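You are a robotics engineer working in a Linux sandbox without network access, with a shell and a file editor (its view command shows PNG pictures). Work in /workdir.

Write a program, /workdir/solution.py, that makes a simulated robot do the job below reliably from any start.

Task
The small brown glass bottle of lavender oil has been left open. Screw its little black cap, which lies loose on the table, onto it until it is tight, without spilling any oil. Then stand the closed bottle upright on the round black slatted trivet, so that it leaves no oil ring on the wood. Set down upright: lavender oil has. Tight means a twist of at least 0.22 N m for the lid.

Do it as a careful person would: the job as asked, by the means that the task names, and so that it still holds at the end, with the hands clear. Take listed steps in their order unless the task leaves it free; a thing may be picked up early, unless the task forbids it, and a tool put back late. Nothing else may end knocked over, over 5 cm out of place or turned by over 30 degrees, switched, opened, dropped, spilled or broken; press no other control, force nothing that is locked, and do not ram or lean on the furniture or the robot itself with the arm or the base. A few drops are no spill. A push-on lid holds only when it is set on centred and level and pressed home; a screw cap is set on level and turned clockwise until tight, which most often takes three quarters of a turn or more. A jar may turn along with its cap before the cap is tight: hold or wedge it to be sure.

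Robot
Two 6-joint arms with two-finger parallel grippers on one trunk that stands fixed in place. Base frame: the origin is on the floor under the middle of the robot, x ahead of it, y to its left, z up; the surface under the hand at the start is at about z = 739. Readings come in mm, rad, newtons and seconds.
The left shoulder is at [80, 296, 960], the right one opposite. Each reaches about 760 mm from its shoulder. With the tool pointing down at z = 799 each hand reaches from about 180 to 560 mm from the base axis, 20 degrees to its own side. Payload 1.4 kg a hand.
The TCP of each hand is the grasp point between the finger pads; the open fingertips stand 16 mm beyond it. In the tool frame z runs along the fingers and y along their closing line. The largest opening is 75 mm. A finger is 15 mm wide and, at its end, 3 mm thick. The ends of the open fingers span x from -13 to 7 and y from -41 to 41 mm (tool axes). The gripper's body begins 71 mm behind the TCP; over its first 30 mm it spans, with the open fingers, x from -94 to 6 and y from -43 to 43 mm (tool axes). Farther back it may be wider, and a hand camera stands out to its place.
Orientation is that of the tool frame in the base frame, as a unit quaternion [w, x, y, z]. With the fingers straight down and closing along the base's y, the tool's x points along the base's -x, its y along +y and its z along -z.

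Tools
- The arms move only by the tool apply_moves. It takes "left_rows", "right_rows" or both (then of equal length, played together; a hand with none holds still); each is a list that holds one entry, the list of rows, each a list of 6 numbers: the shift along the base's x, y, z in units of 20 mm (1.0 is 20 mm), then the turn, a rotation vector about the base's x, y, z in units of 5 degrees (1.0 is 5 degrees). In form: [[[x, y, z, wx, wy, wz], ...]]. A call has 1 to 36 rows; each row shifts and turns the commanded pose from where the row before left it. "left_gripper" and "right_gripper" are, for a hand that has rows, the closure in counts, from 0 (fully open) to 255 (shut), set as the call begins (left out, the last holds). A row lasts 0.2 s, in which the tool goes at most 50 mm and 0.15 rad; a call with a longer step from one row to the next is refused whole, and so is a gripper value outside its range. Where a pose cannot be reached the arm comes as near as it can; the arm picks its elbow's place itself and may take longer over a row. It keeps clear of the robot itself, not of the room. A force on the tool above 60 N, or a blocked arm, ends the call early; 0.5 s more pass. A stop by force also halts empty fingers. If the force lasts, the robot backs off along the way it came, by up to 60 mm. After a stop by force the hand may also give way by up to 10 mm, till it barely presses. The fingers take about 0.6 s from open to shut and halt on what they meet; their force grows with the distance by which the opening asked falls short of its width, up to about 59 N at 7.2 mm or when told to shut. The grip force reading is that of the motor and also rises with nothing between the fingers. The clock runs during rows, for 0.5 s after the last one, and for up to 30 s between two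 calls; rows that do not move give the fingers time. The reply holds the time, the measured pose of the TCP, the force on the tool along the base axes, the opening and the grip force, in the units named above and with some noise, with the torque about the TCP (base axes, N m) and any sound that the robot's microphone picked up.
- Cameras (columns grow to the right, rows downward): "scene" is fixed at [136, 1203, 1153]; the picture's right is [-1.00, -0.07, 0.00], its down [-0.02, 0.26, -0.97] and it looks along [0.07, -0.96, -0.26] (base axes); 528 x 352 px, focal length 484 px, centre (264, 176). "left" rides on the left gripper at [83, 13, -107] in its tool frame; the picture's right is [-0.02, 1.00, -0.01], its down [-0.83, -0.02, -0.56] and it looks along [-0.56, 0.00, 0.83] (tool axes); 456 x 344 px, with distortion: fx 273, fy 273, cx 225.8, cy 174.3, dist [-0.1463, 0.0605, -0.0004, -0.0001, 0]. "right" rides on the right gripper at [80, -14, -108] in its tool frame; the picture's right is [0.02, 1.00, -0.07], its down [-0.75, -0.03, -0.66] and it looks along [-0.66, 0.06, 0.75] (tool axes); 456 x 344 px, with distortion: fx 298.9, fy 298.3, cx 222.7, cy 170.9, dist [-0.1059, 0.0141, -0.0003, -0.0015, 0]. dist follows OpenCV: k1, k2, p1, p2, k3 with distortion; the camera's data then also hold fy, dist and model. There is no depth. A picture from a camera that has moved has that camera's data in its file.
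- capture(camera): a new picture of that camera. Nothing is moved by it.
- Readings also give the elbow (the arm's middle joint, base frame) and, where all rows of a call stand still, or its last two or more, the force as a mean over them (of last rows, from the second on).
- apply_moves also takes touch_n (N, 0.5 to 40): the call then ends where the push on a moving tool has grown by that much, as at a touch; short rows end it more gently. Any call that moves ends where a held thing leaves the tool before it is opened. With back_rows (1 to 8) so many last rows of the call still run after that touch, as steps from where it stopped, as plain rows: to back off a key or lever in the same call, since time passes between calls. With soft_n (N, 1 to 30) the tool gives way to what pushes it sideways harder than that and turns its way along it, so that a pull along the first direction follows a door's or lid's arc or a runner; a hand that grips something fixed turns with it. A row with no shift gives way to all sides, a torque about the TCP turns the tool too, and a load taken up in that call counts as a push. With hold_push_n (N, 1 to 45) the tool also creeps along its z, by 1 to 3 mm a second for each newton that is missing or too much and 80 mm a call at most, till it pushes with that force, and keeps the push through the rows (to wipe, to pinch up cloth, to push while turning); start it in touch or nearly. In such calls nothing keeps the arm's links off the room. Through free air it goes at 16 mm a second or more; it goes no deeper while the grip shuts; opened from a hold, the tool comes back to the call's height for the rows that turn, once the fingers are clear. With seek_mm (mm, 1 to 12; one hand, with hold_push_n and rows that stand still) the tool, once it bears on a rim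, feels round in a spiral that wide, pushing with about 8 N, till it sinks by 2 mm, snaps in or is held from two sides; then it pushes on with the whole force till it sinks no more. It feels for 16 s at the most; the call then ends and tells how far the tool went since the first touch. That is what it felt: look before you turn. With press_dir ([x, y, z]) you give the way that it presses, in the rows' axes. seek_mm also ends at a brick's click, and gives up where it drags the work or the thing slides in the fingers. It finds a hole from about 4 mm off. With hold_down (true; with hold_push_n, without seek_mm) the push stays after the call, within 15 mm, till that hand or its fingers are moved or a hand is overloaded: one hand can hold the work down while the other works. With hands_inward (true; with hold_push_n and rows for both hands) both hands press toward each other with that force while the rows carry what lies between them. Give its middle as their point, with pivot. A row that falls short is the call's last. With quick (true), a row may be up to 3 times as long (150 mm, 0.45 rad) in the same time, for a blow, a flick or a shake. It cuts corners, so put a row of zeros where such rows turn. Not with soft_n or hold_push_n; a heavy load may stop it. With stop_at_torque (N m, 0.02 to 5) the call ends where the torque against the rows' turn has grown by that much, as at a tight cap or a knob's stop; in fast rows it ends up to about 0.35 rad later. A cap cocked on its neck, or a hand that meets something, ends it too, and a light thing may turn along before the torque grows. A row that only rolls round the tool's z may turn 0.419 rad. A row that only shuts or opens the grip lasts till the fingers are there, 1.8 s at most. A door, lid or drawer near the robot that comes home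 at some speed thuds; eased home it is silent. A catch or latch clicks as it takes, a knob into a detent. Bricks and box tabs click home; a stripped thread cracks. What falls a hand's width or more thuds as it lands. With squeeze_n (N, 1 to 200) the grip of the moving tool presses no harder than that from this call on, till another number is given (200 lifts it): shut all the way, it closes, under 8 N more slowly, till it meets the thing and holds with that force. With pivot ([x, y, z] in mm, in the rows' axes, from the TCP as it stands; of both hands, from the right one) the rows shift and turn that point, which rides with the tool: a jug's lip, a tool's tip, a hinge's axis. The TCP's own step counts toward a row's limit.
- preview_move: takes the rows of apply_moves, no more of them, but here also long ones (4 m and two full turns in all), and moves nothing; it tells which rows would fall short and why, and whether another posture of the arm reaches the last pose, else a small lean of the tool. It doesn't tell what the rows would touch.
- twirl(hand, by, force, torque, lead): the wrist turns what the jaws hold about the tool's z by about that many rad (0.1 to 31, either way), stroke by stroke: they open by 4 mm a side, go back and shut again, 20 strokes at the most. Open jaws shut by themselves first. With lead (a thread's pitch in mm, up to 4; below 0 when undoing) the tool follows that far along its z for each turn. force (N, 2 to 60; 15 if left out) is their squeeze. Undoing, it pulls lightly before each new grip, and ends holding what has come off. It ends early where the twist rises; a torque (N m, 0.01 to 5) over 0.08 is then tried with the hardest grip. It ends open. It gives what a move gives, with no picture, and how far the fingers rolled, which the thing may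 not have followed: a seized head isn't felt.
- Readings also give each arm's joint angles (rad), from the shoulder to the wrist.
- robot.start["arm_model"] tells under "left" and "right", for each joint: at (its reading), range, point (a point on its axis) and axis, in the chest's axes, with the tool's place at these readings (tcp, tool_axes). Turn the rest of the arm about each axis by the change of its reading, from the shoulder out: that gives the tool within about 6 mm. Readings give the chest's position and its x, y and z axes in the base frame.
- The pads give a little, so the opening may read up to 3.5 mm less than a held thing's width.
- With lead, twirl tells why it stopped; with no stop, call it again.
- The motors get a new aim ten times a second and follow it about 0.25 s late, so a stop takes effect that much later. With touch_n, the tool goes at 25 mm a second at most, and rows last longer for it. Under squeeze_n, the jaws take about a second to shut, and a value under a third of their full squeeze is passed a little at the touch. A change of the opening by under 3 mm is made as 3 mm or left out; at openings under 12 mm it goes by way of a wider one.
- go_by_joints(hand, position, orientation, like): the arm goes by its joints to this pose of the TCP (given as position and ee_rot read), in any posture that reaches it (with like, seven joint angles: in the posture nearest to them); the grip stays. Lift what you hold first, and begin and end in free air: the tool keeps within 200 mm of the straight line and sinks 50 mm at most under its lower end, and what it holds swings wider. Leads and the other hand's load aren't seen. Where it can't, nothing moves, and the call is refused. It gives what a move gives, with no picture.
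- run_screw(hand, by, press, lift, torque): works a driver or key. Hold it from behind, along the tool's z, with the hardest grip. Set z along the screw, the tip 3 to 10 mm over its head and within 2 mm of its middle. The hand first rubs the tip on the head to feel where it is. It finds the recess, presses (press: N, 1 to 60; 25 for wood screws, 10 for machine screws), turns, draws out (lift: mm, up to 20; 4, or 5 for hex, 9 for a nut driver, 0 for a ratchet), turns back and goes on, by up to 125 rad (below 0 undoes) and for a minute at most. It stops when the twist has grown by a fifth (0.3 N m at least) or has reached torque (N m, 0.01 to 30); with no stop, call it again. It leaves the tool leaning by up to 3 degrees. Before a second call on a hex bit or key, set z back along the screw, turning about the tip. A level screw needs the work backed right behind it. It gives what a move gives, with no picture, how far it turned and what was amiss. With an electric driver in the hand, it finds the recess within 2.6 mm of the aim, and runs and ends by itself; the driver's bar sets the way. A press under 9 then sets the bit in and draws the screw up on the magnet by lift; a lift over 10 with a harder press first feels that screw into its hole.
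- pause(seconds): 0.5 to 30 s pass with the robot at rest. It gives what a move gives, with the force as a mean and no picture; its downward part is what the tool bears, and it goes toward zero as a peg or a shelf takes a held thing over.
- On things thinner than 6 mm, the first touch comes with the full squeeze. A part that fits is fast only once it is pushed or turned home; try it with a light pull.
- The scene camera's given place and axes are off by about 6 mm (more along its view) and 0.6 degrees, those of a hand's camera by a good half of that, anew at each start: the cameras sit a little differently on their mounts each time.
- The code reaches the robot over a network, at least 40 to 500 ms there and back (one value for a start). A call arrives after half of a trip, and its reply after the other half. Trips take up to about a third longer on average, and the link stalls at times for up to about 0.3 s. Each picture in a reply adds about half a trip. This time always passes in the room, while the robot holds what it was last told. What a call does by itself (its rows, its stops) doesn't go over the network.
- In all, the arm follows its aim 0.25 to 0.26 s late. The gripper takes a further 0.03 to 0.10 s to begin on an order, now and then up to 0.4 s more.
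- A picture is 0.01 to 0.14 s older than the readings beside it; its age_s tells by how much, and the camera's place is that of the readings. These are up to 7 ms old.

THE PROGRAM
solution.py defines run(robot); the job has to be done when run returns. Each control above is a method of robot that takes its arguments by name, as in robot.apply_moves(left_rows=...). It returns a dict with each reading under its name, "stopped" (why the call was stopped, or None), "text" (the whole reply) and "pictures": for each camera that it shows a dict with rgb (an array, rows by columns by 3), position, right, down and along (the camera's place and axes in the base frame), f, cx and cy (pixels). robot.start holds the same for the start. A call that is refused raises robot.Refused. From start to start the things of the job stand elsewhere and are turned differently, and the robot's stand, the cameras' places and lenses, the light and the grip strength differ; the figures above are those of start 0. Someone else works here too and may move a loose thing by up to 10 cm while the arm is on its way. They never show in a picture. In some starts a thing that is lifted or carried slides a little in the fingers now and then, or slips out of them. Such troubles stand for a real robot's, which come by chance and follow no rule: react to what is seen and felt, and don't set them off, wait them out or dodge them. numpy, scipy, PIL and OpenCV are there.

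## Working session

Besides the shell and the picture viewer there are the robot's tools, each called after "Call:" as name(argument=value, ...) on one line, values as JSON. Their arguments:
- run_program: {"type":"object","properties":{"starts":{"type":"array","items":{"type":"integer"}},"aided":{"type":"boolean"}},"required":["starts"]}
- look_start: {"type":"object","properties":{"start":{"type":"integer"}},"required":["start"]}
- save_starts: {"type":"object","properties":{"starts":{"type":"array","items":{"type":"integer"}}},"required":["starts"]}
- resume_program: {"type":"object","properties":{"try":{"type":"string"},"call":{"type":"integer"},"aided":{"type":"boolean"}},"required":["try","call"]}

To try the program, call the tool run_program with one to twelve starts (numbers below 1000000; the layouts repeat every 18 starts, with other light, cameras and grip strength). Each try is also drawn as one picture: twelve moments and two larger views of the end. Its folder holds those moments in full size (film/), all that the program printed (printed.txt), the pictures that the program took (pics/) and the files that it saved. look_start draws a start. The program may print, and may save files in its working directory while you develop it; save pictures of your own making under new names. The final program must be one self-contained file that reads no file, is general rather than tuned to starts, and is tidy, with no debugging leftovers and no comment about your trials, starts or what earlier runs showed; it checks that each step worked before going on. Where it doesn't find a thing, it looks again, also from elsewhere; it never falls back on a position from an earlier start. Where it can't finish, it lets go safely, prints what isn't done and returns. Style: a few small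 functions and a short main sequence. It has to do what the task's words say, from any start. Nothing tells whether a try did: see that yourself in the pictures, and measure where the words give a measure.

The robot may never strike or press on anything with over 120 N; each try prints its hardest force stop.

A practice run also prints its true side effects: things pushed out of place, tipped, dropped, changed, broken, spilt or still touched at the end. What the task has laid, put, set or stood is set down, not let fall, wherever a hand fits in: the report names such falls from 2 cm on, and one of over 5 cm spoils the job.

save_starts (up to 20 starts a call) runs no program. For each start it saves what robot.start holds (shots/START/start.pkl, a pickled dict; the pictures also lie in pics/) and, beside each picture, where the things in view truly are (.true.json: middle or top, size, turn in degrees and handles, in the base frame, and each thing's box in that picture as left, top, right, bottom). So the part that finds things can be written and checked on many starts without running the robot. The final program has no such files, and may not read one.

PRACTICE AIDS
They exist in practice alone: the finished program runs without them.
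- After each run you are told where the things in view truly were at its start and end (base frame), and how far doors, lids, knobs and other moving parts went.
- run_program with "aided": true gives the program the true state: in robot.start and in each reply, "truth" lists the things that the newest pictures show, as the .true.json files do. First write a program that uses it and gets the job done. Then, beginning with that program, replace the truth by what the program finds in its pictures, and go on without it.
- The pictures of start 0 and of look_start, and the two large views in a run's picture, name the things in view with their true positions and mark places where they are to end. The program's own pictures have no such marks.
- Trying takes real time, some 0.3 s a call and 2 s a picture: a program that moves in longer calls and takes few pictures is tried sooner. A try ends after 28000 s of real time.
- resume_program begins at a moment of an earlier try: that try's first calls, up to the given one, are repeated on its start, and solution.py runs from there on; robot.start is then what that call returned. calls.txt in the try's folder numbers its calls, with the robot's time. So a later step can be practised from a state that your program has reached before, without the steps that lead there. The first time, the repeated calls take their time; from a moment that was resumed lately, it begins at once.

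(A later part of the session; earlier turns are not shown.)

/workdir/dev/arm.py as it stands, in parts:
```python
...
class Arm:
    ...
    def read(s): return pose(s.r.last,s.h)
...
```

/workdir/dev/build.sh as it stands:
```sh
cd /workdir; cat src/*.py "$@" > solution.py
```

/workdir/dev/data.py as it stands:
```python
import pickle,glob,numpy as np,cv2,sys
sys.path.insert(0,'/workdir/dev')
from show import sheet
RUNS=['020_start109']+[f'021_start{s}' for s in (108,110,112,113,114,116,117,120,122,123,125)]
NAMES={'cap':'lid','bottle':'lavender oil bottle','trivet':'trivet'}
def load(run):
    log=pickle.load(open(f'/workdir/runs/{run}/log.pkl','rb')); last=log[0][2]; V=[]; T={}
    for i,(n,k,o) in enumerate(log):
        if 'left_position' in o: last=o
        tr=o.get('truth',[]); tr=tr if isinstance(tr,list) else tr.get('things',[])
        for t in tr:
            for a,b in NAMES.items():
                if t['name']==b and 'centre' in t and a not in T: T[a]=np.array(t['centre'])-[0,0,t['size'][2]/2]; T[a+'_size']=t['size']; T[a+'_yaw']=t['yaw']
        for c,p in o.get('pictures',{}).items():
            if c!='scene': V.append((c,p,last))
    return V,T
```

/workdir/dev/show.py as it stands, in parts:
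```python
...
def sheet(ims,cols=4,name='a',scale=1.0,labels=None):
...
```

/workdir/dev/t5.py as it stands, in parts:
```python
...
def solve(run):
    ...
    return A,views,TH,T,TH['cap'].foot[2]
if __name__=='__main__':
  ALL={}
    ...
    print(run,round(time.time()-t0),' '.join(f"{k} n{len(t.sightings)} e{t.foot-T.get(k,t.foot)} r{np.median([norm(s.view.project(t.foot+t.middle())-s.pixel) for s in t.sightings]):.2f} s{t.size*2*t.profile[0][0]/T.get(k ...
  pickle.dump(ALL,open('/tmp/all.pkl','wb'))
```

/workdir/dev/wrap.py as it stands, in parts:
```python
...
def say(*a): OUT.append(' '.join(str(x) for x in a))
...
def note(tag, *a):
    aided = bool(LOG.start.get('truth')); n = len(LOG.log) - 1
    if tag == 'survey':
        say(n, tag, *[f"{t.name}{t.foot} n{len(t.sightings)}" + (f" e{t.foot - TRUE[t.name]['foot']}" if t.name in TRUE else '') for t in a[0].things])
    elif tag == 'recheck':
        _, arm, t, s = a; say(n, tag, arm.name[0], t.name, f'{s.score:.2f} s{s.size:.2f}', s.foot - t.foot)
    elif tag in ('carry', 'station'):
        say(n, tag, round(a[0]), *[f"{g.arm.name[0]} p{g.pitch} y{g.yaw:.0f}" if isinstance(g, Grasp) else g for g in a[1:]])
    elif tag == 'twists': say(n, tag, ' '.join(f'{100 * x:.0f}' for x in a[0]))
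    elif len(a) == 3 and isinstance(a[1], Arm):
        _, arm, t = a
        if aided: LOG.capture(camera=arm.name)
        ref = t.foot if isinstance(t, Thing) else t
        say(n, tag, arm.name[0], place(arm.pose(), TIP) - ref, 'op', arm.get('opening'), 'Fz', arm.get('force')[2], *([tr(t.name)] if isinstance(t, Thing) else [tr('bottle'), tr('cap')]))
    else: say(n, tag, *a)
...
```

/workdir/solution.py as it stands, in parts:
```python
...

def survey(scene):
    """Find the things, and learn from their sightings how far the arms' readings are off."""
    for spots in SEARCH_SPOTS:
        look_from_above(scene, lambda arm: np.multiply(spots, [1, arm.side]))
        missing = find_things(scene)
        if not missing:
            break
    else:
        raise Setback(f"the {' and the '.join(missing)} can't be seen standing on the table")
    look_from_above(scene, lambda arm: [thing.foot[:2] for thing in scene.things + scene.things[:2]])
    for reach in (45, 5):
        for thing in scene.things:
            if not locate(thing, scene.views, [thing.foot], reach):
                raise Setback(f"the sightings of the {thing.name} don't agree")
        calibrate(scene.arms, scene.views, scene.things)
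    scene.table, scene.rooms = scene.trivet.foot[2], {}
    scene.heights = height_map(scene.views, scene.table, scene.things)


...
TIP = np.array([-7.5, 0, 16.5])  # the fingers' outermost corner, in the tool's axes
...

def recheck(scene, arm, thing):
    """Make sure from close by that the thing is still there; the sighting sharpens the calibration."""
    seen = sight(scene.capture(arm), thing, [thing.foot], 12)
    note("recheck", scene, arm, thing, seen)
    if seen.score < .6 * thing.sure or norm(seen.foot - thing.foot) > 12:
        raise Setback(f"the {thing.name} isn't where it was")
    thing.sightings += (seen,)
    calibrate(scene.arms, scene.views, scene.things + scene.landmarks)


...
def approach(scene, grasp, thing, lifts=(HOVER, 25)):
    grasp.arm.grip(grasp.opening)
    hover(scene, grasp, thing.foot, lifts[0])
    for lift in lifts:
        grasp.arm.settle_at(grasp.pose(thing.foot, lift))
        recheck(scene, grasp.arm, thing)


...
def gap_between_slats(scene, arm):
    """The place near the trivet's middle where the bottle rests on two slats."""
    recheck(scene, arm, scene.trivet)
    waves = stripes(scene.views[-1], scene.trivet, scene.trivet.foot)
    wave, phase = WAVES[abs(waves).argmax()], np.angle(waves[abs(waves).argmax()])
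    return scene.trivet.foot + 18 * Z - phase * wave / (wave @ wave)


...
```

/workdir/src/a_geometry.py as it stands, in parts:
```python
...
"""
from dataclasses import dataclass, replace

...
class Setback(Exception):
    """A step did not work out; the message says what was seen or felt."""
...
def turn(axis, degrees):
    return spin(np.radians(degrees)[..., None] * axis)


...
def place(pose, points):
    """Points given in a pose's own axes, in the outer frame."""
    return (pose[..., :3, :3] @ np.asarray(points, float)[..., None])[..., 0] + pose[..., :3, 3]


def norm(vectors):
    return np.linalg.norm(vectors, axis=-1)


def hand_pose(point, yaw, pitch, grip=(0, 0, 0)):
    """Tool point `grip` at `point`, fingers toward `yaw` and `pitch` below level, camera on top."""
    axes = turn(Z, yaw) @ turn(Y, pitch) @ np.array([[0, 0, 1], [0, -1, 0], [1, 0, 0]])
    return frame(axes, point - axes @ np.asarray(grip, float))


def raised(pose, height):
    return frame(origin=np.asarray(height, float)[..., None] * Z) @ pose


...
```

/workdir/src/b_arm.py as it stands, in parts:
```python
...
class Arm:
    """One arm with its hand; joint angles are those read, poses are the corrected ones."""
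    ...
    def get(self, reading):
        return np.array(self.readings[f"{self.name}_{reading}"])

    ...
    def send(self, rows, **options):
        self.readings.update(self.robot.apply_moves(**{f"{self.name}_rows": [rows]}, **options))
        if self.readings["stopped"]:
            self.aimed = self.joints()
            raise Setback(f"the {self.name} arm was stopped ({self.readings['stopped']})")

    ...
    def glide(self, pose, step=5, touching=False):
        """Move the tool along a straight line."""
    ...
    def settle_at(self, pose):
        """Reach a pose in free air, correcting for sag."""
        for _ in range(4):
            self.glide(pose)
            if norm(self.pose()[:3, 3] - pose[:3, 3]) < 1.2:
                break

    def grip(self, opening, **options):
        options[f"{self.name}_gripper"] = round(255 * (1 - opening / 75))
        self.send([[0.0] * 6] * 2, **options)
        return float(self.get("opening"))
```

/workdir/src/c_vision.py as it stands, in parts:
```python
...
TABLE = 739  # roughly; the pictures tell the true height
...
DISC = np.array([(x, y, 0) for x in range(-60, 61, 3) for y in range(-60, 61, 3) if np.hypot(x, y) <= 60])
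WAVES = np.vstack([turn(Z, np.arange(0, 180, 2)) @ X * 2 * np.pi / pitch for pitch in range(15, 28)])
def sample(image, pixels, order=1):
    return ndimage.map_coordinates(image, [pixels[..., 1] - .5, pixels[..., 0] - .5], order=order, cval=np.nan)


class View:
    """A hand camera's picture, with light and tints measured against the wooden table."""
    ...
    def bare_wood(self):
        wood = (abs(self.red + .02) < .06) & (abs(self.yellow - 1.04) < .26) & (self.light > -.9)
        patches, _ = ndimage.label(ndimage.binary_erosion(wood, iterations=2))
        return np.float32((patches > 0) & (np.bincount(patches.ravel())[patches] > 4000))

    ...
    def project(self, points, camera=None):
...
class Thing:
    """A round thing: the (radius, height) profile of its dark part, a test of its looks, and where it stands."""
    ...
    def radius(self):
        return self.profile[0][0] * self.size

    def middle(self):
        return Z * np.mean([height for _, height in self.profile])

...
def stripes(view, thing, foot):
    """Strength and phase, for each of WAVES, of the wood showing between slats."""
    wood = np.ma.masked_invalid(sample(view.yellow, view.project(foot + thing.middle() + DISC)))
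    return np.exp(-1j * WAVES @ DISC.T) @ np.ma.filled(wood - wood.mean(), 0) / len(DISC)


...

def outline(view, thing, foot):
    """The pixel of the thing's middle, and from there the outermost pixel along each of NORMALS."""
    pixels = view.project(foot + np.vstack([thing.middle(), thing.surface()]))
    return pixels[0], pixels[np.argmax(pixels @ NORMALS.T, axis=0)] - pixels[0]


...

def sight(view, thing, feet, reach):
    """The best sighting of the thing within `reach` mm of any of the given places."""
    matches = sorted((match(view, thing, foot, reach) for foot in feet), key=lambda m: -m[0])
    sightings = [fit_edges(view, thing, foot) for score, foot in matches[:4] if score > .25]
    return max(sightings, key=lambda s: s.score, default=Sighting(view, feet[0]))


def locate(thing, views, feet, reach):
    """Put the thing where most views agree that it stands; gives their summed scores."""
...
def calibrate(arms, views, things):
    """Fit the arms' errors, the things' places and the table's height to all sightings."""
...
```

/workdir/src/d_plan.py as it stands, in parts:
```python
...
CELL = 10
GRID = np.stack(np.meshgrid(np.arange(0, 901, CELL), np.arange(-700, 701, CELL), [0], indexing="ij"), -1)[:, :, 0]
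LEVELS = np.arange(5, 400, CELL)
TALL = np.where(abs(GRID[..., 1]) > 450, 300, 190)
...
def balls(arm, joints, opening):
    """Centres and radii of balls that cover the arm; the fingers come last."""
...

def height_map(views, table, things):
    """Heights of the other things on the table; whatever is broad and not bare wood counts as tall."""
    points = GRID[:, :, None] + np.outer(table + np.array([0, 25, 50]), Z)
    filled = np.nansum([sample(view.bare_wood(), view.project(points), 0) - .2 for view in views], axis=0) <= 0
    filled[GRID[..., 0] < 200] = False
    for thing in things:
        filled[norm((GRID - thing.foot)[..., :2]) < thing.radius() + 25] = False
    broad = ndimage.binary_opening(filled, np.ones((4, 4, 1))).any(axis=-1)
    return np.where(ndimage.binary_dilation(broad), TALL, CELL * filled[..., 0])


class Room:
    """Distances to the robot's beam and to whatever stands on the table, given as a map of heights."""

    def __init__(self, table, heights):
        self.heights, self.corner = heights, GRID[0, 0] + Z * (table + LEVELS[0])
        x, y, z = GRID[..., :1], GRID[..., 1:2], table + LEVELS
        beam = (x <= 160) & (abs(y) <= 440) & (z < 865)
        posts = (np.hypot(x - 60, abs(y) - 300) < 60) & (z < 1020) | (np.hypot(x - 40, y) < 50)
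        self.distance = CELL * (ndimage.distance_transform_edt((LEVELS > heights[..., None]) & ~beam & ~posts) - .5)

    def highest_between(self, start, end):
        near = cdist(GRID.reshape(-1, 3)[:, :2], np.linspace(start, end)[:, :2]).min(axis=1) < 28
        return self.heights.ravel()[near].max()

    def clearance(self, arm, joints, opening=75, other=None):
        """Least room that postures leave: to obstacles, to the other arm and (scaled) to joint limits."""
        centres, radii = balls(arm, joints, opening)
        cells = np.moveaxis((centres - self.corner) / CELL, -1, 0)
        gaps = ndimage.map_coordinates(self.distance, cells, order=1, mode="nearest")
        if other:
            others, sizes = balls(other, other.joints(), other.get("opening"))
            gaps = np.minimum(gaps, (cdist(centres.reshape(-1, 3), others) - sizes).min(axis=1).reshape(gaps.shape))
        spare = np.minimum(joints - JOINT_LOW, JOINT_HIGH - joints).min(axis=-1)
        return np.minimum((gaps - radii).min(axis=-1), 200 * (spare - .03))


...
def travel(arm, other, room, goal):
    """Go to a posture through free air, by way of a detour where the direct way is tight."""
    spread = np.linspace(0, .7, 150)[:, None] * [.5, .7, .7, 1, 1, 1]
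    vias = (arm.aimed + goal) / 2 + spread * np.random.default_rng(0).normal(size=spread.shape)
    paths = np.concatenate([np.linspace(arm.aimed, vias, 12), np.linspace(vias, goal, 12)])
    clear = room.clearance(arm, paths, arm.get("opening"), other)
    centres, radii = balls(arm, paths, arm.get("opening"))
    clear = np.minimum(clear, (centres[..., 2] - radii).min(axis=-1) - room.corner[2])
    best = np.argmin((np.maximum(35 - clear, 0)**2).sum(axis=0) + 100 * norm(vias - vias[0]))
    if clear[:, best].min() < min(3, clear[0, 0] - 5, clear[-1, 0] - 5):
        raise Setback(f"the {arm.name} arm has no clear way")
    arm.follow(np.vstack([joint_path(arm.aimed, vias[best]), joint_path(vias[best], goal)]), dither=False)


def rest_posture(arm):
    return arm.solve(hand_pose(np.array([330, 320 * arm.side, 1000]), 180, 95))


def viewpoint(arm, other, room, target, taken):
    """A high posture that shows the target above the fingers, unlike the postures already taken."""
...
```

```bash
cd /workdir && python3 - <<'E'
s=open('src/c_vision.py').read()
s=s.replace('''def outline(view''','''def cap_shows_over_slats(view, top):
    """Whether there is a solid black patch at `top`, with less wood showing than all around it."""
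    near, around = (sample(view.yellow, view.project(top + spread * DISC[::3, None] + .15 * DISC[::7])).mean(axis=1)
                    for spread in (.17, .6))
    note("top", np.nanmin(near), np.nanmedian(around))
    return np.nanmin(near) < np.nanmedian(around) - .2


CAP = Thing("cap", ((11.2, 0), (11.2, 17.5)), black_on_top, .8)
OPEN_BOTTLE = Thing("bottle", ((15.6, 38), (15.6, 47), (13.2, 54), (8.8, 77), (8.3, 80)), brown_on_top, .7)
CAPPED_BOTTLE = Thing("bottle", ((15.6, 38), (15.6, 47), (11.2, 84)), black_on_top, .7)
TRIVET = Thing("trivet", ((90, 12), (90, 16)), slatted, .4)


def outline(view''')
s=s.replace('''    def middle(self):''','''    def height(self):
        return self.profile[-1][1]

    def middle(self):''')
open('src/c_vision.py','w').write(s)

s=open('src/d_plan.py').read()
s=s.replace("np.linspace(arm.aimed, vias, 12), np.linspace(vias, goal, 12)","np.linspace(arm.aimed, vias, 24), np.linspace(vias, goal, 24)")
s=s.replace("- room.corner[2])\n","- room.corner[2] - 55)\n")
s=s.replace("(np.maximum(35 - clear, 0)**2).sum(axis=0) + 100 * norm(vias - vias[0]))","(np.maximum(35 - clear, 0)**4).sum(axis=0) + 3e4 * norm(vias - vias[0]))\n    note(\"way\", clear[:, best])")
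open('src/d_plan.py','w').write(s)

s=open('src/b_arm.py').read()
s=s.replace('''    def grip(self, opening, **options):
        options[f"{self.name}_gripper"] = round(255 * (1 - opening / 75))
        self.send([[0.0] * 6] * 2, **options)
        return float(self.get("opening"))
''','''    def grip(self, opening):
        self.send([[0.0] * 6] * 2, **{f"{self.name}_gripper": round(255 * (1 - opening / 75))})

    def release(self, opening, rise):
        """Ease off, open the fingers and rise."""
        self.glide(self.pose())
        self.grip(opening)
        if rise:
            self.glide(raised(self.pose(), rise))
''')
open('src/b_arm.py','w').write(s)
E
cat > src/e_scene.py <<'E'


# ---------------------------------------------------------------- looking around

SEARCH_SPOTS = ([(340, 250), (500, 100), (280, 20)], [(620, 300), (650, 0), (260, 380)])
TABLE_SPOTS = [np.array([x, y, TABLE]) for x in range(200, 761, 80) for y in range(-480, 481, 80)]


class Scene:
    """The robot's arms, what their cameras have shown, and how far the job has got."""

    def __init__(self, robot):
        readings = dict(robot.start)
        self.robot, self.arms = robot, [Arm(robot, readings, name) for name in ("left", "right")]
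        self.tight = False
        self.forget()
        self.views += [View(arm, robot.start["pictures"][arm.name]) for arm in self.arms]

    def forget(self):
        self.cap = self.bottle = self.trivet = None
        self.table, self.heights, self.views, self.landmarks, self.rooms = TABLE, TALL, [], [], {}

    def other(self, arm):
        return self.arms[arm is self.arms[0]]

    def things(self):
        return [thing for thing in (self.cap, self.bottle, self.trivet) if thing]

    def put(self, thing, foot):
        """Note a thing's new place; its earlier sightings stay in use as a landmark."""
        self.landmarks.append(replace(thing, foot=foot, sightings=()))
        setattr(self, thing.name, self.landmarks[-1])

    def room(self, *without):
        things = tuple(thing for thing in self.things() if thing not in without)
        if things not in self.rooms:
            discs = [(norm((GRID - thing.foot)[..., :2]) < thing.radius() + 3) * thing.height() for thing in things]
            self.rooms[things] = Room(self.table, np.max([self.heights] + discs, axis=0))
        return self.rooms[things]

    def capture(self, arm):
        self.views.append(View(arm, self.robot.capture(camera=arm.name)["pictures"][arm.name]))
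        return self.views[-1]

    def go(self, arm, posture):
        travel(arm, self.other(arm), self.room(), posture)

    def park(self, arm):
        self.go(arm, rest_posture(arm))


def look_from_above(scene, arm, targets):
    for x, y in targets:
        taken = [view.joints for view in scene.views if view.arm is arm]
        posture = viewpoint(arm, scene.other(arm), scene.room(), np.array([x, y, TABLE]), taken)
        if posture is not None:
            scene.go(arm, posture)
            scene.capture(arm)
    scene.park(arm)


def find_things(views):
    """Search the pictures for the trivet and the bottle, and for the cap unless it is on the bottle."""
    cap, opened, capped, trivet = things = [replace(kind) for kind in (CAP, OPEN_BOTTLE, CAPPED_BOTTLE, TRIVET)]
    support = {thing: locate(thing, views, TABLE_SPOTS, 45) for thing in things}
    note("support", np.array(list(support.values())))
    return [cap, opened, trivet] if support[opened] > support[capped] else [capped, trivet]


def survey(scene):
    """Find the things, and learn from their sightings how far the arms' readings are off."""
    for arm in scene.arms:
        scene.park(arm)
        arm.grip(75)
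    for spots in SEARCH_SPOTS:
        for arm in scene.arms:
            look_from_above(scene, arm, np.multiply(spots, [1, arm.side]))
        things = find_things(scene.views)
        missing = [thing.name for thing in things if not thing.sightings]
        if not missing:
            break
    else:
        raise Setback(f"the {' and the '.join(missing)} can't be seen standing on the table")
    for arm in scene.arms:
        look_from_above(scene, arm, [thing.foot[:2] for thing in things + things[:2]])
    for reach in (45, 5):
        for thing in things:
            if not locate(thing, scene.views, [thing.foot], reach):
                raise Setback(f"the sightings of the {thing.name} don't agree")
        calibrate(scene.arms, scene.views, things)
    for thing in things:
        setattr(scene, thing.name, thing)
    scene.landmarks, scene.table = things, things[0].foot[2]
    scene.heights = height_map(scene.views, scene.table, things)


def recheck(scene, arm, thing):
    """Make sure from close by that the thing is still there; the sighting sharpens the calibration."""
    seen = sight(scene.capture(arm), thing, [thing.foot], 15)
    note("recheck", scene, arm, thing, seen)
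    if seen.score < .7 * thing.sure or norm(seen.foot - thing.foot) > 15:
        raise Setback(f"the {thing.name} isn't where it was")
    thing.sightings += (seen,)
    calibrate(scene.arms, scene.views, scene.landmarks)
E
cat > src/f_grasps.py <<'E'


# ---------------------------------------------------------------- choosing grasps

YAWS = np.arange(0, 360, 10)
WORK_SPOTS = np.array([(x, y, 0) for x in range(230, 531, 30) for y in range(-150, 151, 30)])
HOVER = 80
RIM = OPEN_BOTTLE.height()
STROKE = 50  # degrees
HOOK_TILT = 15  # degrees
ROOMY = 20


@dataclass
class Grasp:
    """Fingertips `height` above a thing's foot and `beyond` its axis; `width` bounds what they should meet."""
    pitch: float
    height: float
    opening: float
    width: tuple
    arm: Arm = None
    yaw: float = 0
    beyond: float = 0

    def tip(self):
        return np.array([np.interp(self.pitch, (70, 100), (-7.5, -1)), 0, 16.5])

    def ahead(self):
        return turn(Z, self.yaw) @ X

    def pose(self, foot, lift=0):
        return raised(hand_pose(foot + self.beyond * self.ahead(), self.yaw, self.pitch, self.tip()), self.height + lift)

    def posture(self, foot, lift=0):
        return self.arm.solve(self.pose(foot, lift))

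    def foot(self):
        """Where the held thing's foot is now."""
        return place(self.arm.pose(), self.tip()) - self.beyond * self.ahead() - self.height * Z

    def holds(self):
        return self.width[0] < self.arm.get("opening") < self.width[1]

    def ease(self, room, foot, lifts=(0, 40, HOVER)):
        return room.clearance(self.arm, np.array([self.posture(foot, lift) for lift in lifts]), self.opening).min(axis=0)

    def sweep(self, foot, lifts=(0, 40, HOVER)):
        centres, radii = zip(*(balls(self.arm, self.posture(foot, lift), self.opening) for lift in lifts))
        return np.hstack(centres), np.hstack(radii)


HOLDING = Grasp(40, 32, 75, (27, 35))
PICKING = Grasp(70, 3, 48, (20, 26))
TURNING = replace(PICKING, opening=34)
CARRYING = {"bottle": Grasp(75, 68, 55, (14, 26)), "cap": Grasp(75, 8, 55, (20, 26))}


def weakest(*margins):
    """The least of several margins, as far as it matters, with their mean to break ties."""
    margins = np.minimum(np.broadcast_arrays(*margins), 2 * ROOMY)
    return np.minimum(margins.min(axis=0), ROOMY) + margins.mean(axis=0) / 20


def gaps_between(first, second):
    """The gap between each posture of one sweep and each of another."""
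    (one, sizes), (two, radii) = first, second
    spans = cdist(one.reshape(-1, 3), two.reshape(-1, 3)).reshape(one.shape[:2] + two.shape[:2])
    return ((spans - radii).min(axis=3) - sizes[:, None]).min(axis=1)


def plan_station(scene, foot):
    """How best to hold the bottle at `foot`, pick the cap and begin a stroke: (room left, the three grasps)."""
    room, cap, plans = scene.room(scene.bottle), scene.cap, []
    for holder, turner in (scene.arms, scene.arms[::-1]):
        hold = replace(HOLDING, arm=holder, yaw=YAWS)
        pick, work = (replace(grasp, arm=turner, yaw=YAWS) for grasp in (PICKING, TURNING))
        held = replace(hold, opening=hold.width[1]).sweep(foot, [0])
        stroke = weakest(work.ease(room, foot, (RIM - 25, RIM + 25)),
                         gaps_between(held, work.sweep(foot, (RIM - 14, RIM + 15))) + 5)
        stroke = np.min([np.roll(stroke, k, axis=1) for k in range(STROKE // 10 + 1)], axis=0)
        hook = replace(work, pitch=work.pitch - HOOK_TILT).ease(room, foot, (RIM - 12, RIM + 15))
        picks = np.full(stroke.shape, ROOMY)
        if cap:
            bottle, reach = (foot + np.outer([15, 40, 65], Z)[None], np.full(3, 18)), pick.sweep(cap.foot)
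            picks = weakest(pick.ease(scene.room(scene.bottle, cap), cap.foot),
                            gaps_between(held, reach), gaps_between(bottle, reach))
        score = weakest(hold.ease(room, foot)[:, None], picks.max(axis=1)[:, None], stroke, hook)
        i, k = np.unravel_index(score.argmax(), score.shape)
        yaws = YAWS[[i, picks[i].argmax(), k]]
        plans.append((score[i, k], *(replace(grasp, yaw=yaw) for grasp, yaw in zip((hold, pick, work), yaws))))
    return max(plans, key=lambda plan: plan[0])


def plan_carry(scene, thing, goal):
    """How best to carry a thing by its top to `goal`: (room left, the grasp, its yaw at the goal)."""
    feet, plans = np.linspace(thing.foot, goal, 9), []
    for arm in scene.arms:
        x, y, _ = (feet[[0, -1]] - arm.foot[:3, 3]).T
        yaws = np.linspace(*np.degrees(np.arctan2(y, x)), len(feet)) + YAWS[:, None]
        for pitch in (60, 75, 90, 105, 120, 135, 140):
            grasp = replace(CARRYING[thing.name], arm=arm, yaw=yaws, pitch=pitch)
            score = weakest(*grasp.ease(scene.room(thing), feet).T) * (1 - abs(pitch - 75) / 120)
            plans.append((score.max(), replace(grasp, yaw=yaws[score.argmax(), 0]), yaws[score.argmax(), -1]))
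    return max(plans, key=lambda plan: plan[0])


def best_spot(scene, thing, room_at):
    """The free spot that leaves the hands most room, rather a short, low way off; None if the thing may stay."""
    room, best, spot = scene.room(thing), room_at(thing.foot) + 8, None
    for there in sorted(WORK_SPOTS + scene.table * Z, key=lambda there: norm(there - thing.foot)):
        cost = norm(there - thing.foot) / 100 + room.highest_between(thing.foot, there) / 3
        if ROOMY - cost > best and not room.highest_between(there, there):
            score = room_at(there) - cost
            if score > best and plan_carry(scene, thing, there)[0] > 0:
                best, spot = score, there
    return spot


def room_to_pick(scene, foot):
    return max(replace(PICKING, arm=arm, yaw=YAWS).ease(scene.room(scene.cap, scene.bottle), foot).max() for arm in scene.arms)
E
cat > src/g_steps.py <<'E'


# ---------------------------------------------------------------- handling

TIGHT = .42  # N m as read, well over what is asked because joint friction may make up part of it
TIGHT_WHEN_SLIPPING = .28
HOOK_OFFSETS = [(0, 0), (0, 4), (0, -4), (5, 0), (-5, 0), (5, 4), (5, -4), (-5, 4), (-5, -4)]


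def approach(scene, grasp, thing, lifts=(HOVER, 25)):
    """Come down over a thing in stages, looking at each; a hand reaching out flat sees too little of it."""
    grasp.arm.grip(grasp.opening)
    scene.go(grasp.arm, grasp.posture(thing.foot, lifts[0]))
    for lift in lifts:
        grasp.arm.settle_at(grasp.pose(thing.foot, lift))
        if grasp.pitch <= 120:
            recheck(scene, grasp.arm, thing)


def squeeze(grasp, name):
    grasp.arm.grip(0)
    if not grasp.holds():
        raise Setback(f"the {grasp.arm.name} hand has no hold of the {name}")


def take(scene, grasp, thing):
    """Grip a thing; gives the grasp as it came out."""
    approach(scene, grasp, thing)
    grasp.arm.settle_at(grasp.pose(thing.foot, 6))
    grasp.arm.glide(grasp.pose(thing.foot))
    miss = grasp.foot() - thing.foot
    squeeze(grasp, thing.name)
    note("took", scene, grasp.arm, thing)
    return replace(grasp, height=grasp.height + miss[2], beyond=miss @ grasp.ahead())


def set_down(grasp, foot):
    """Lower the held thing in small steps until the hand no longer follows, and let go; gives its place."""
    grasp.arm.settle_at(grasp.pose(foot, 8))
    for lift in range(2, -14, -2):
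        grasp.arm.glide(grasp.pose(foot, lift), touching=True)
        reached = grasp.foot()
        if reached[2] - foot[2] - lift > 3:
            break
    note("down", lift, reached - foot)
    grasp.arm.release(grasp.opening, HOVER)
    return np.append(reached[:2], foot[2])


def swing(grasp, start, end, yaw, lift):
    """Carry the held thing level and upright from over `start` to over `end`; gives the grasp as it ends."""
    for share in np.linspace(0, 1, 2 + int(norm(end - start) / 100)):
        turned = replace(grasp, yaw=grasp.yaw + share * (yaw - grasp.yaw))
        grasp.arm.glide(turned.pose(start + share * (end - start) * [1, 1, 0], lift))
    return turned


def carry(scene, thing, goal, aim=None):
    """Carry a thing just clear of what lies on its way to `goal`, where `aim` may refine the place."""
    room_left, grasp, yaw = plan_carry(scene, thing, goal)
    note("carry", room_left, grasp, round(yaw), goal)
    if room_left < 0:
        raise Setback(f"no hand has room to carry the {thing.name}")
    lift = scene.room(thing).highest_between(thing.foot, goal) + 14
    grasp = take(scene, grasp, thing)
    arrived = swing(grasp, thing.foot, goal, yaw, lift)
    try:
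        goal = aim(scene, grasp.arm) if aim else np.append(goal[:2], thing.foot[2])
    except Setback:
        set_down(swing(arrived, np.append(goal[:2], thing.foot[2]), thing.foot, grasp.yaw, lift), thing.foot)
        raise
    squeeze(grasp, thing.name)
    return grasp.arm, set_down(arrived, goal)


def make_room(scene, thing, room_at):
    spot = best_spot(scene, thing, room_at)
    if spot is not None:
        arm, foot = carry(scene, thing, spot)
        scene.put(thing, foot)
        look_from_above(scene, arm, [foot[:2]], thing)


def hook(work, mouth):
    """Dip the tilted cap's low lip beside the neck, draw it against the neck and level it; true if it sank on."""
    arm, tilted, ahead = work.arm, replace(work, pitch=work.pitch - HOOK_TILT), work.ahead()
    arm.settle_at(tilted.pose(mouth - 5 * ahead, 10))
    note("hook", None, arm, mouth)
    arm.glide(tilted.pose(mouth - 5 * ahead, -10), step=2, touching=True)
    arm.glide(tilted.pose(mouth + 6 * ahead, -10), step=1, touching=True)
    arm.glide(work.pose(mouth + 6 * ahead, -12), step=2.4, touching=True)
    arm.glide(work.pose(mouth, -20), step=2, touching=True)
    note("sank", work.foot() - mouth)
    return work.foot()[2] < mouth[2] - 5.5


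def put_cap_on(scene, pick, work):
    """Pick up the cap and seat it on the neck; gives the grasp that holds it there."""
    pick = take(scene, pick, scene.cap)
    arm, work = pick.arm, replace(work, height=pick.height, beyond=pick.beyond)
    arm.glide(pick.pose(scene.cap.foot, HOVER))
    scene.go(arm, work.posture(scene.bottle.foot, RIM + 25))
    for ahead, aside in HOOK_OFFSETS:
        mouth = scene.bottle.foot + turn(Z, work.yaw) @ [ahead, aside, RIM]
        squeeze(work, "cap")
        if hook(work, mouth):
            scene.cap = None
            return work
        arm.glide(work.pose(mouth, 15), step=3)
    scene.go(arm, pick.posture(scene.cap.foot, HOVER))
    set_down(pick, scene.cap.foot)
    raise Setback("the cap won't go onto the neck")


def tighten(work, holder):
    """Turn the cap clockwise, stroke by stroke, until both hands feel the twist between them."""
    arm, lip, twists = work.arm, work.foot(), [0, 0, 0]
    for _ in range(20):
        arm.settle_at(work.pose(lip))
        squeeze(work, "cap")
        for turned in range(5, STROKE + 1, 5):
            arm.glide(replace(work, yaw=work.yaw - turned).pose(lip, -6), touching=True)
            twists.append((arm.get("moment") - holder.get("moment"))[2] / 2)
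            if twists[-1] > TIGHT or min(twists[-4:]) > TIGHT_WHEN_SLIPPING:
                note("twists", twists)
                return
        arm.release(work.opening, 0)
    note("twists", twists)
    raise Setback("the cap turns without getting tight")


def close_bottle(scene):
    if scene.cap and room_to_pick(scene, scene.cap.foot) < 0:
        make_room(scene, scene.cap, lambda foot: room_to_pick(scene, foot))
    make_room(scene, scene.bottle, lambda foot: plan_station(scene, foot)[0])
    room_left, hold, pick, work = plan_station(scene, scene.bottle.foot)
    note("station", room_left, hold, pick, work)
    if room_left < 0:
        raise Setback("the hands have no room to work on the bottle")
    approach(scene, replace(work, opening=75), scene.bottle, (RIM + 35, RIM + 10))
    scene.park(work.arm)
    hold = take(scene, hold, scene.bottle)
    if scene.cap:
        work = put_cap_on(scene, pick, work)
    else:
        work.arm.grip(work.opening)
        scene.go(work.arm, work.posture(scene.bottle.foot, RIM + 25))
        for lift in (RIM + 10, RIM - 12):
            work.arm.settle_at(work.pose(scene.bottle.foot, lift))
    tighten(work, hold.arm)
    scene.tight = True
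    work.arm.release(work.opening, 35)
    scene.park(work.arm)
    scene.put(CAPPED_BOTTLE, np.append(hold.foot()[:2], scene.bottle.foot[2]))
    hold.arm.release(hold.opening, HOVER)
    scene.park(hold.arm)


def gap_between_slats(scene, arm):
    """The place near the trivet's middle where the bottle rests on two slats."""
    recheck(scene, arm, scene.trivet)
    waves = stripes(scene.views[-1], scene.trivet, scene.trivet.foot)
    best = abs(waves).argmax()
    return scene.trivet.foot + 18 * Z - np.angle(waves[best]) * WAVES[best] / norm(WAVES[best])**2


def stand_on_trivet(scene):
    arm, foot = carry(scene, scene.bottle, scene.trivet.foot + 18 * Z, gap_between_slats)
    if not cap_shows_over_slats(scene.capture(arm), foot + scene.bottle.height() * Z):
        raise Setback("the bottle can't be seen standing on the trivet")
    scene.park(arm)


def let_go(scene):
    """Open the hands and take them clear, the upper one first."""
    for arm in sorted(scene.arms, key=lambda arm: -arm.pose()[2, 3]):
        rise = scene.table + 135 - arm.pose()[2, 3]
        if rise > 0:
            arm.release(min(arm.get("opening") + 20, 75), rise)
        scene.park(arm)


def run(robot):
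    scene = Scene(robot)
    for _ in range(4):
        try:
            let_go(scene)
            survey(scene)
            note("survey", scene)
            if not scene.tight:
                close_bottle(scene)
            stand_on_trivet(scene)
            print("Done: the bottle is closed tight and stands on the trivet.")
            return
        except (Setback, robot.Refused) as trouble:
            print(f"Setback: {trouble}.")
            note("SETBACK", trouble)
            with suppress(Setback, robot.Refused):
                let_go(scene)
            scene.forget()
    print("Not done:", "" if scene.tight else "the cap isn't screwed tight, and", "the bottle isn't on the trivet.")
E
python3 - <<'E'
s=open('/workdir/src/g_steps.py').read()
s=s.replace("            let_go(scene)\n            survey(scene)","            survey(scene)")
s=s.replace("        look_from_above(scene, arm, [foot[:2]], thing)\n","        look_from_above(scene, arm, [foot[:2]])\n        recheck(scene, scene.views[-1], scene.landmarks[-1])\n")
s=s.replace("recheck(scene, grasp.arm, thing)","recheck(scene, scene.capture(grasp.arm), thing)").replace("recheck(scene, arm, scene.trivet)","recheck(scene, scene.capture(arm), scene.trivet)")
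open('/workdir/src/g_steps.py','w').write(s)
s=open('/workdir/src/e_scene.py').read()
s=s.replace("def recheck(scene, arm, thing):","def recheck(scene, view, thing):").replace("sight(scene.capture(arm), thing","sight(view, thing").replace('note("recheck", scene, arm,','note("recheck", scene, view.arm,').replace("Make sure from close by that","Make sure that")
open('/workdir/src/e_scene.py','w').write(s)
s=open('/workdir/src/a_geometry.py').read()
s=s.replace("from dataclasses","from contextlib import suppress\nfrom dataclasses")
open('/workdir/src/a_geometry.py','w').write(s)
s=open('/workdir/dev/wrap.py').read()
s=s.replace("a[0].things])","a[0].things()])").replace("place(arm.pose(), TIP)","place(arm.pose(), [-7.5, 0, 16.5])")
s=s.replace("    elif tag == 'twists': say(n, tag, ' '.join(f'{100 * x:.0f}' for x in a[0]))","    elif tag == 'twists': say(n, tag, 5 * len(a[0]) - 15, f'max free {max(a[0][:-5]):.2f}', ' '.join(f'{100 * x:.0f}' for x in a[0][-6:]))\n    elif tag == 'way':\n        if a[0].min() < 8: say(n, tag, a[0][[0, a[0].argmin(), -1]])")
open('/workdir/dev/wrap.py','w').write(s)
E
cd dev; sed -i '1a note=lambda *a:None' t5.py; cat > t8.py <<'E'
from t5 import *
ALL=pickle.load(open('/tmp/all.pkl','rb'))
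def mk(run):
    A,views,TH,T,tz=ALL[run]; S=Scene.__new__(Scene); S.forget(); S.arms=[A['left'],A['right']]; S.views=views; S.table=tz; S.cap,S.bottle,S.trivet=TH.values()
    S.heights=height_map(views,tz,S.things()); return S
def d(p): return f'{p[0]:4.0f} '+p[1].arm.name[0]+f' p{p[1].pitch} '+' '.join(f'{getattr(g,"yaw",g):.0f}' for g in p[1:])
def dry(S):
    o=[]
    def mr(t,f):
        s=best_spot(S,t,f)
        if s is not None: o.append(f'{t.name}->{s[:2]} '+d(plan_carry(S,t,s))); S.put(t,s)
    if room_to_pick(S,S.cap.foot)<0: mr(S.cap,lambda f:room_to_pick(S,f))
    mr(S.bottle,lambda f:plan_station(S,f)[0])
    a,b=plan_station(S,S.bottle.foot),plan_carry(S,S.bottle,S.trivet.foot+18*Z)
    return min(a[0],b[0]),' | '.join(o+['station '+d(a),'carry '+d(b)])
if __name__=='__main__':
  for run in ALL:
    S=mk(run); t0=time.time()
    print(int(run[9:])%18,S.cap.foot[:2].round(),S.bottle.foot[:2].round(),dry(S)[1],round(time.time()-t0))
E
python3 t8.py
```

```text
1 [200. -81.] [ 450. -173.] bottle->[320. -60.]   22 r p75 318 343 | station   11 l p40 250 150 150 | carry   22 l p75 26 64 9
0 [ 222. -111.] [384.  47.] bottle->[290. -30.]   22 l p75 72 55 | station   13 l p40 250 120 160 | carry   22 l p75 55 114 7
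2 [ 216. -107.] [ 337. -105.] bottle->[290. -90.]   22 l p75 234 231 | station   13 l p40 240 110 150 | carry   22 l p75 221 238 7
4 [ 217. -160.] [ 272. -173.] bottle->[ 290. -120.]   22 r p75 101 108 | station   13 l p40 240 120 150 | carry   22 l p75 219 238 7
5 [ 251. -118.] [ 302. -110.] bottle->[320. -90.]   22 l p75 230 234 | station   14 l p40 240 100 150 | carry   22 l p75 234 279 9
6 [ 211. -142.] [ 417. -176.] bottle->[ 290. -150.]   22 r p75 289 303 | station   10 l p40 240 110 160 | carry   22 l p75 227 241 6
8 [ 230. -135.] [ 271. -190.] bottle->[ 320. -120.]   22 r p75 268 275 | station   13 l p40 240 120 150 | carry   22 l p75 232 256 8
9 [216. -55.] [448. -82.] bottle->[290. -30.]   20 r p75 299 320 | station   13 l p40 250 110 160 | carry   22 l p75 45 104 9
12 [ 218. -101.] [ 462. -102.] bottle->[290. -90.]   19 r p90 156 172 | station   10 l p40 230 110 150 | carry   22 l p75 221 241 7
14 [271. -22.] [491. -92.] bottle->[350.  30.]   19 r p60 316 339 | station   13 r p40 120 60 260 | carry   22 l p75 27 57 10
15 [ 231. -109.] [ 246. -172.] bottle->[320. -90.]   22 r p75 154 159 | station   13 l p40 240 100 150 | carry   22 l p75 224 260 8
17 [685.  24.] [589.  81.] station  -42 l p40 280 80 330 | carry   11 r p135 236 196 10
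```

```bash
cd /workdir/dev && cat > t9.py <<'E'
from t5 import *
from t8 import *
S=mk('021_start125'); L,R=S.arms
for A in (L,R):
  for p in (135,138,140,142):
    dd=S.cap.foot-A.foot[:3,3]; g=replace(CARRYING['cap'],arm=A,pitch=p,yaw=180+np.degrees(np.arctan2(dd[1],dd[0])))
    print(p,[(g.ease(S.room(S.cap),S.cap.foot,[l]).round(),g.posture(S.cap.foot,l)[2].round(2)) for l in (0,25,40,60,80)],balls(A,g.posture(S.cap.foot),55)[0][17,2]-S.table)
print(S.heights[40:76,55:85].astype(int)[::-2,::-1]//10)
E
python3 t9.py | sed 's/np.float64//g'
```

```text
135 [((-42.0), (-1.33)), ((-42.0), (-1.33)), ((-42.0), (-1.33)), ((-42.0), (-1.33)), ((-42.0), (-1.33))] 39.40065824837325
138 [((-6.0), (-1.06)), ((8.0), (-1.08)), ((3.0), (-1.1)), ((-12.0), (-1.18)), ((-42.0), (-1.33))] 31.338813158044672
140 [((-8.0), (-0.91)), ((8.0), (-0.91)), ((11.0), (-0.92)), ((13.0), (-0.96)), ((22.0), (-1.01))] 25.883972786137406
142 [((-9.0), (-0.8)), ((9.0), (-0.8)), ((12.0), (-0.8)), ((13.0), (-0.82)), ((20.0), (-0.86))] 20.407198185427887
135 [((-40.0), (-1.32)), ((-40.0), (-1.32)), ((-40.0), (-1.32)), ((-40.0), (-1.32)), ((-40.0), (-1.32))] 39.29224086041688
138 [((-2.0), (-1.13)), ((-9.0), (-1.16)), ((-22.0), (-1.23)), ((-40.0), (-1.32)), ((-40.0), (-1.32))] 31.334195348605817
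140 [((22.0), (-0.94)), ((25.0), (-0.95)), ((25.0), (-0.97)), ((22.0), (-1.01)), ((7.0), (-1.08))] 25.875229392202982
142 [((27.0), (-0.82)), ((27.0), (-0.82)), ((28.0), (-0.83)), ((29.0), (-0.86)), ((33.0), (-0.9))] 20.394698974009316
[[19 19 19 19 19 19 19 19 19 19 19 19 19 19 19 19 19 19 19 19 19 19 19 19 19 19 19 19 19 19]
 [ 0  0  0  0  0  0  0  0  0  0  0  0  0  0  0  0  0  0  0 19 19 19 19 19 19 19 19 19 19 19]
 [ 0  0  0  0  0  0  0  0  0  0  0  0  0  0  0  0  0  0  0  0  0  0  0  0  0  0  0  0  0  0]
 [ 0  0  0  0  0  0  0  0  0  0  0  0  0  0  0  0  0  0  0  0  0  0  0  0  0  0  0  0  0  0]
 [ 0  0  0  0  0  0  0  0  0  0  0  0  0  0  0  0  0  0  0  0  0  0  0  0  0  0  0  0  0  0]
 [ 0  0  0  0  0  0  0  0  0  0  0  0  0  0  0  0  0  0  0  0  0  0  0  0  0  0  0  0  0  0]
 [ 0  0  0  0  0  0  0  0  0  0  0  0  0  0  0  0  0  0  0  0  0  0  0  0  0  0  0  0  0  0]
 [ 0  0  0  0  0  0  0  0  0  0  0  0  0  0  0  0  0  0  0  0  0  0  0  0  0  0  0  0  0  0]
 [ 0  0  0  0  0  0  0  0  0  0  0  0  0  0  0  0  0  0  0  0  0  0  0  0  0  0  0  0  0  0]
 [ 0  0  0  0  0  0  0  0  0  0  0  0  0  0  0  0  0  0  0  0  0  0  0  0  0  0  0  0  0  0]
 [ 0  0  0  0  0  0  0  0  0  0  0  0  0  0  0  0  0  0  0  0  0  0  0  0  0  0  0  0  0  0]
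 [ 0  0  0  0  0  0  0  0  0  0  0  0  0  0  0  0  0  0  0  0  0  0  0  0  0  0  0  0  0  0]
 [ 0  0  0  0  0  0  0  0  0  0  0  0  0  0  0  0  0  0  0  0  0  0  0  0  0  0  0  0  0  0]
 [ 0  0  0  0  0  0  0  0  0  0  0  0  0  0  0  0  0  0  0  0  0  0  0  0  0  0  0  0  0  0]
 [ 0  0  0  0  0  0  0  0  0  0  0  0  0  0  0  0  0  0  0  0  0  0  0  0  0  0  0  0  0  0]
 [ 0  0  0  0  0  0  0  0  0  0  0  0  0  0  0  0  0  0  0  0  0  0  0  0  0  0  0  0  0  0]
 [ 0  0  0  0  0  0  0  0  0  0  0  0  0  0  0  0  0  0  0  0  0  0  0  0  0  0  0  0  0  0]
 [ 0  0  0  0  0  0  0  0  0  0  0  0  0  0  0  0  0  0  0  0  0  0  0  0  0  0  0  0  0  0]]
```

```bash
cd /workdir/dev && cat > t9.py <<'E'
from t5 import *
from t8 import *
S=mk('021_start125'); L,R=S.arms
print(room_to_pick(S,S.cap.foot))
for x,y in ((530,-60),(500,-60),(530,-120),(470,0)):
    f=np.array([x,y,S.table]); print(f,room_to_pick(S,f),d(plan_carry(S,S.cap,f)),S.room(S.cap).highest_between(S.cap.foot,f))
feet=np.linspace(S.cap.foot,[530,-60,S.table],9)
g=replace(CARRYING['cap'],arm=R,pitch=140,yaw=207+np.zeros(9)); print(g.ease(S.room(S.cap),feet),g.posture(feet))
E
python3 t9.py | sed 's/np.float64//g'
```

```text
-39.67577663163961
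[530.  -60.  746.2] 60.557781906762585   -3 l p140 166 153 0
[500.  -60.  746.2] 58.65209411020325   -4 l p140 166 151 0
[ 530.  -120.   746.2] 54.29580044021114   -0 l p140 166 148 0
[470.    0.  746.2] 42.308067995700846   -8 l p140 166 154 0
[  7.   30.4  32.2  33.9  14.2  -3.8 -18.9 -25.9 -25.9] [[ 0.5  1.4 -0.9  0.2 -0.   0. ]
 [ 0.5  1.2 -0.6  0.  -0.   0. ]
 [ 0.5  1.1 -0.4 -0.1 -0.   0. ]
 [ 0.5  1.  -0.2 -0.2 -0.   0. ]
 [ 0.5  1.  -0.1 -0.2 -0.   0. ]
 [ 0.5  0.9  0.1 -0.3 -0.   0. ]
 [ 0.5  0.8  0.2 -0.4 -0.   0. ]
 [ 0.5  0.8  0.3 -0.4 -0.   0. ]
 [ 0.5  0.7  0.4 -0.5 -0.   0. ]]
```

```bash
cd /workdir && sed -i 's/range(230, 531, 30) for y in range(-150, 151, 30)/range(230, 621, 30) for y in range(-180, 181, 30)/' src/f_grasps.py && cd dev && cat > t9.py <<'E'
from t5 import *
from t8 import *
S=mk('021_start125'); t0=time.time(); print(dry(S),time.time()-t0)
E
python3 t9.py; cd ..; bash dev/build.sh dev/wrap.py
```

```text
(np.float64(-22.310489575419417), 'cap->[590. -90.]    1 l p140 166 154 | bottle->[470. -90.]    2 l p120 167 146 | station  -22 l p40 250 80 130 | carry   20 r p75 97 66') 10.396432399749756
```

```bash
cd /workdir/dev && cat > t9.py <<'E'
from t5 import *
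from t8 import *
S=mk('021_start125'); cap=S.cap; S.cap=None
print('   ',*['%9d'%y for y in range(-180,91,30)])
for x in range(350,531,30):
    print(x,*['%4d/%4d'%(plan_station(S,np.array([x,y,S.table]))[0],plan_carry(S,S.bottle,np.array([x,y,S.table]))[0]) for y in range(-180,91,30)])
for r in range(64,18,-2): print(r*10,''.join('#' if h>100 else '.' if h==0 else '-' for h in S.heights[r,110:30:-1]))
E
python3 t9.py
```

```text
         -180      -150      -120       -90       -60       -30         0        30        60        90
350  -21/ -15  -21/ -16  -21/ -14  -35/ -10  -22/  -7  -20/  -9  -13/  -9  -22/ -10  -28/ -10  -27/  -3
380  -20/ -10  -21/ -12  -19/  -9  -23/  -9  -28/  -7  -24/  -6  -13/  -3  -27/  -4  -39/  -4  -33/  -1
410  -12/  -8  -13/  -7  -20/  -6  -20/  -8  -29/  -8  -25/   0  -20/  10  -28/   9  -37/   1  -28/   8
440   -4/  -1   -9/  -5  -10/  -3  -16/  -6  -32/   0  -27/   8  -36/  13  -36/  13  -39/  13  -25/  10
470  -41/   7  -29/   3  -21/  -1  -22/   1  -32/  10  -38/  13  -41/  13  -41/  13  -41/  13  -29/  10
500  -42/  10  -22/  10  -25/   9  -30/   8  -41/  13  -41/  13  -41/  13  -41/  13  -41/  13  -41/  10
530  -42/  10  -42/  10  -42/  10  -41/  10  -41/  10  -41/  12  -41/  13  -41/  13  -41/  13  -41/  13
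640 ####............................................................................
620 ######..........................................................................
600 ########........................................................................
580 #########.......................................................................
560 ##########......................................................................
540 ######################..........................................................
520 #######################.........................................................
500 ########################........................................................
480 ########################........................................................
460 #########################.......................................................
440 #########################.......................................................
420 #########################.......................................................
400 #########################......--------...........#####.........................
380 #########################----...........-.......#########.......................
360 #########################..................-.############.......................
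340 #########################....................############.......................
320 #########################....................############.......................
300 ########################......................###########.......................
280 ##########......................................#########.......................
260 ##################......####....................########........................
240 ################################################################################
220 ################################################################################
200 ################################################################################
```

```bash
cd /workdir && python3 - <<'E'
s=open('src/d_plan.py').read()
a=s.index('def height_map'); b=s.index('class Room')
s=s[:a]+'''def height_map(views, table, things):
    """How high the other things on the table can be: a line of sight that ends on bare wood passes over them."""
    points = GRID[:, :, None] + np.outer(table + LEVELS, Z)
    passed = np.array([sample(view.bare_wood(), view.project(points), 0) for view in views])
    filled = np.nansum(passed[..., :6] - .2, axis=0) <= 0
    filled[GRID[..., 0] < 200] = False
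    for thing in things:
        filled[norm((GRID - thing.foot)[..., :2]) < thing.radius() + 25] = False
    broad = ndimage.binary_opening(filled, np.ones((4, 4, 1))).any(axis=-1)
    tops = np.clip((LEVELS * ~(passed > 0).any(axis=0) * (LEVELS < 200)).max(axis=-1), 90, 190)
    return np.maximum(ndimage.grey_dilation(broad * np.where(tops < 190, tops, TALL), 3), CELL * filled[..., 0])


'''+s[b:]
open('src/d_plan.py','w').write(s)
E
cd dev; cat > t6.py <<'E'
from t5 import *
from t8 import *
ims=[]
for run in ALL:
    t0=time.time(); S=mk(run); h=S.room().heights; t1=time.time()-t0
    im=cv2.applyColorMap(np.clip(h/220*255,0,255).astype(np.uint8),cv2.COLORMAP_TURBO)[75:15:-1,125:15:-1,::-1]; ims.append(cv2.resize(im,None,fx=4,fy=4,interpolation=0))
print(t1)
sheet(ims,cols=3,labels=[int(r[9:])%18 for r in ALL])
E
python3 t6.py
```

```text
0.4306614398956299
```

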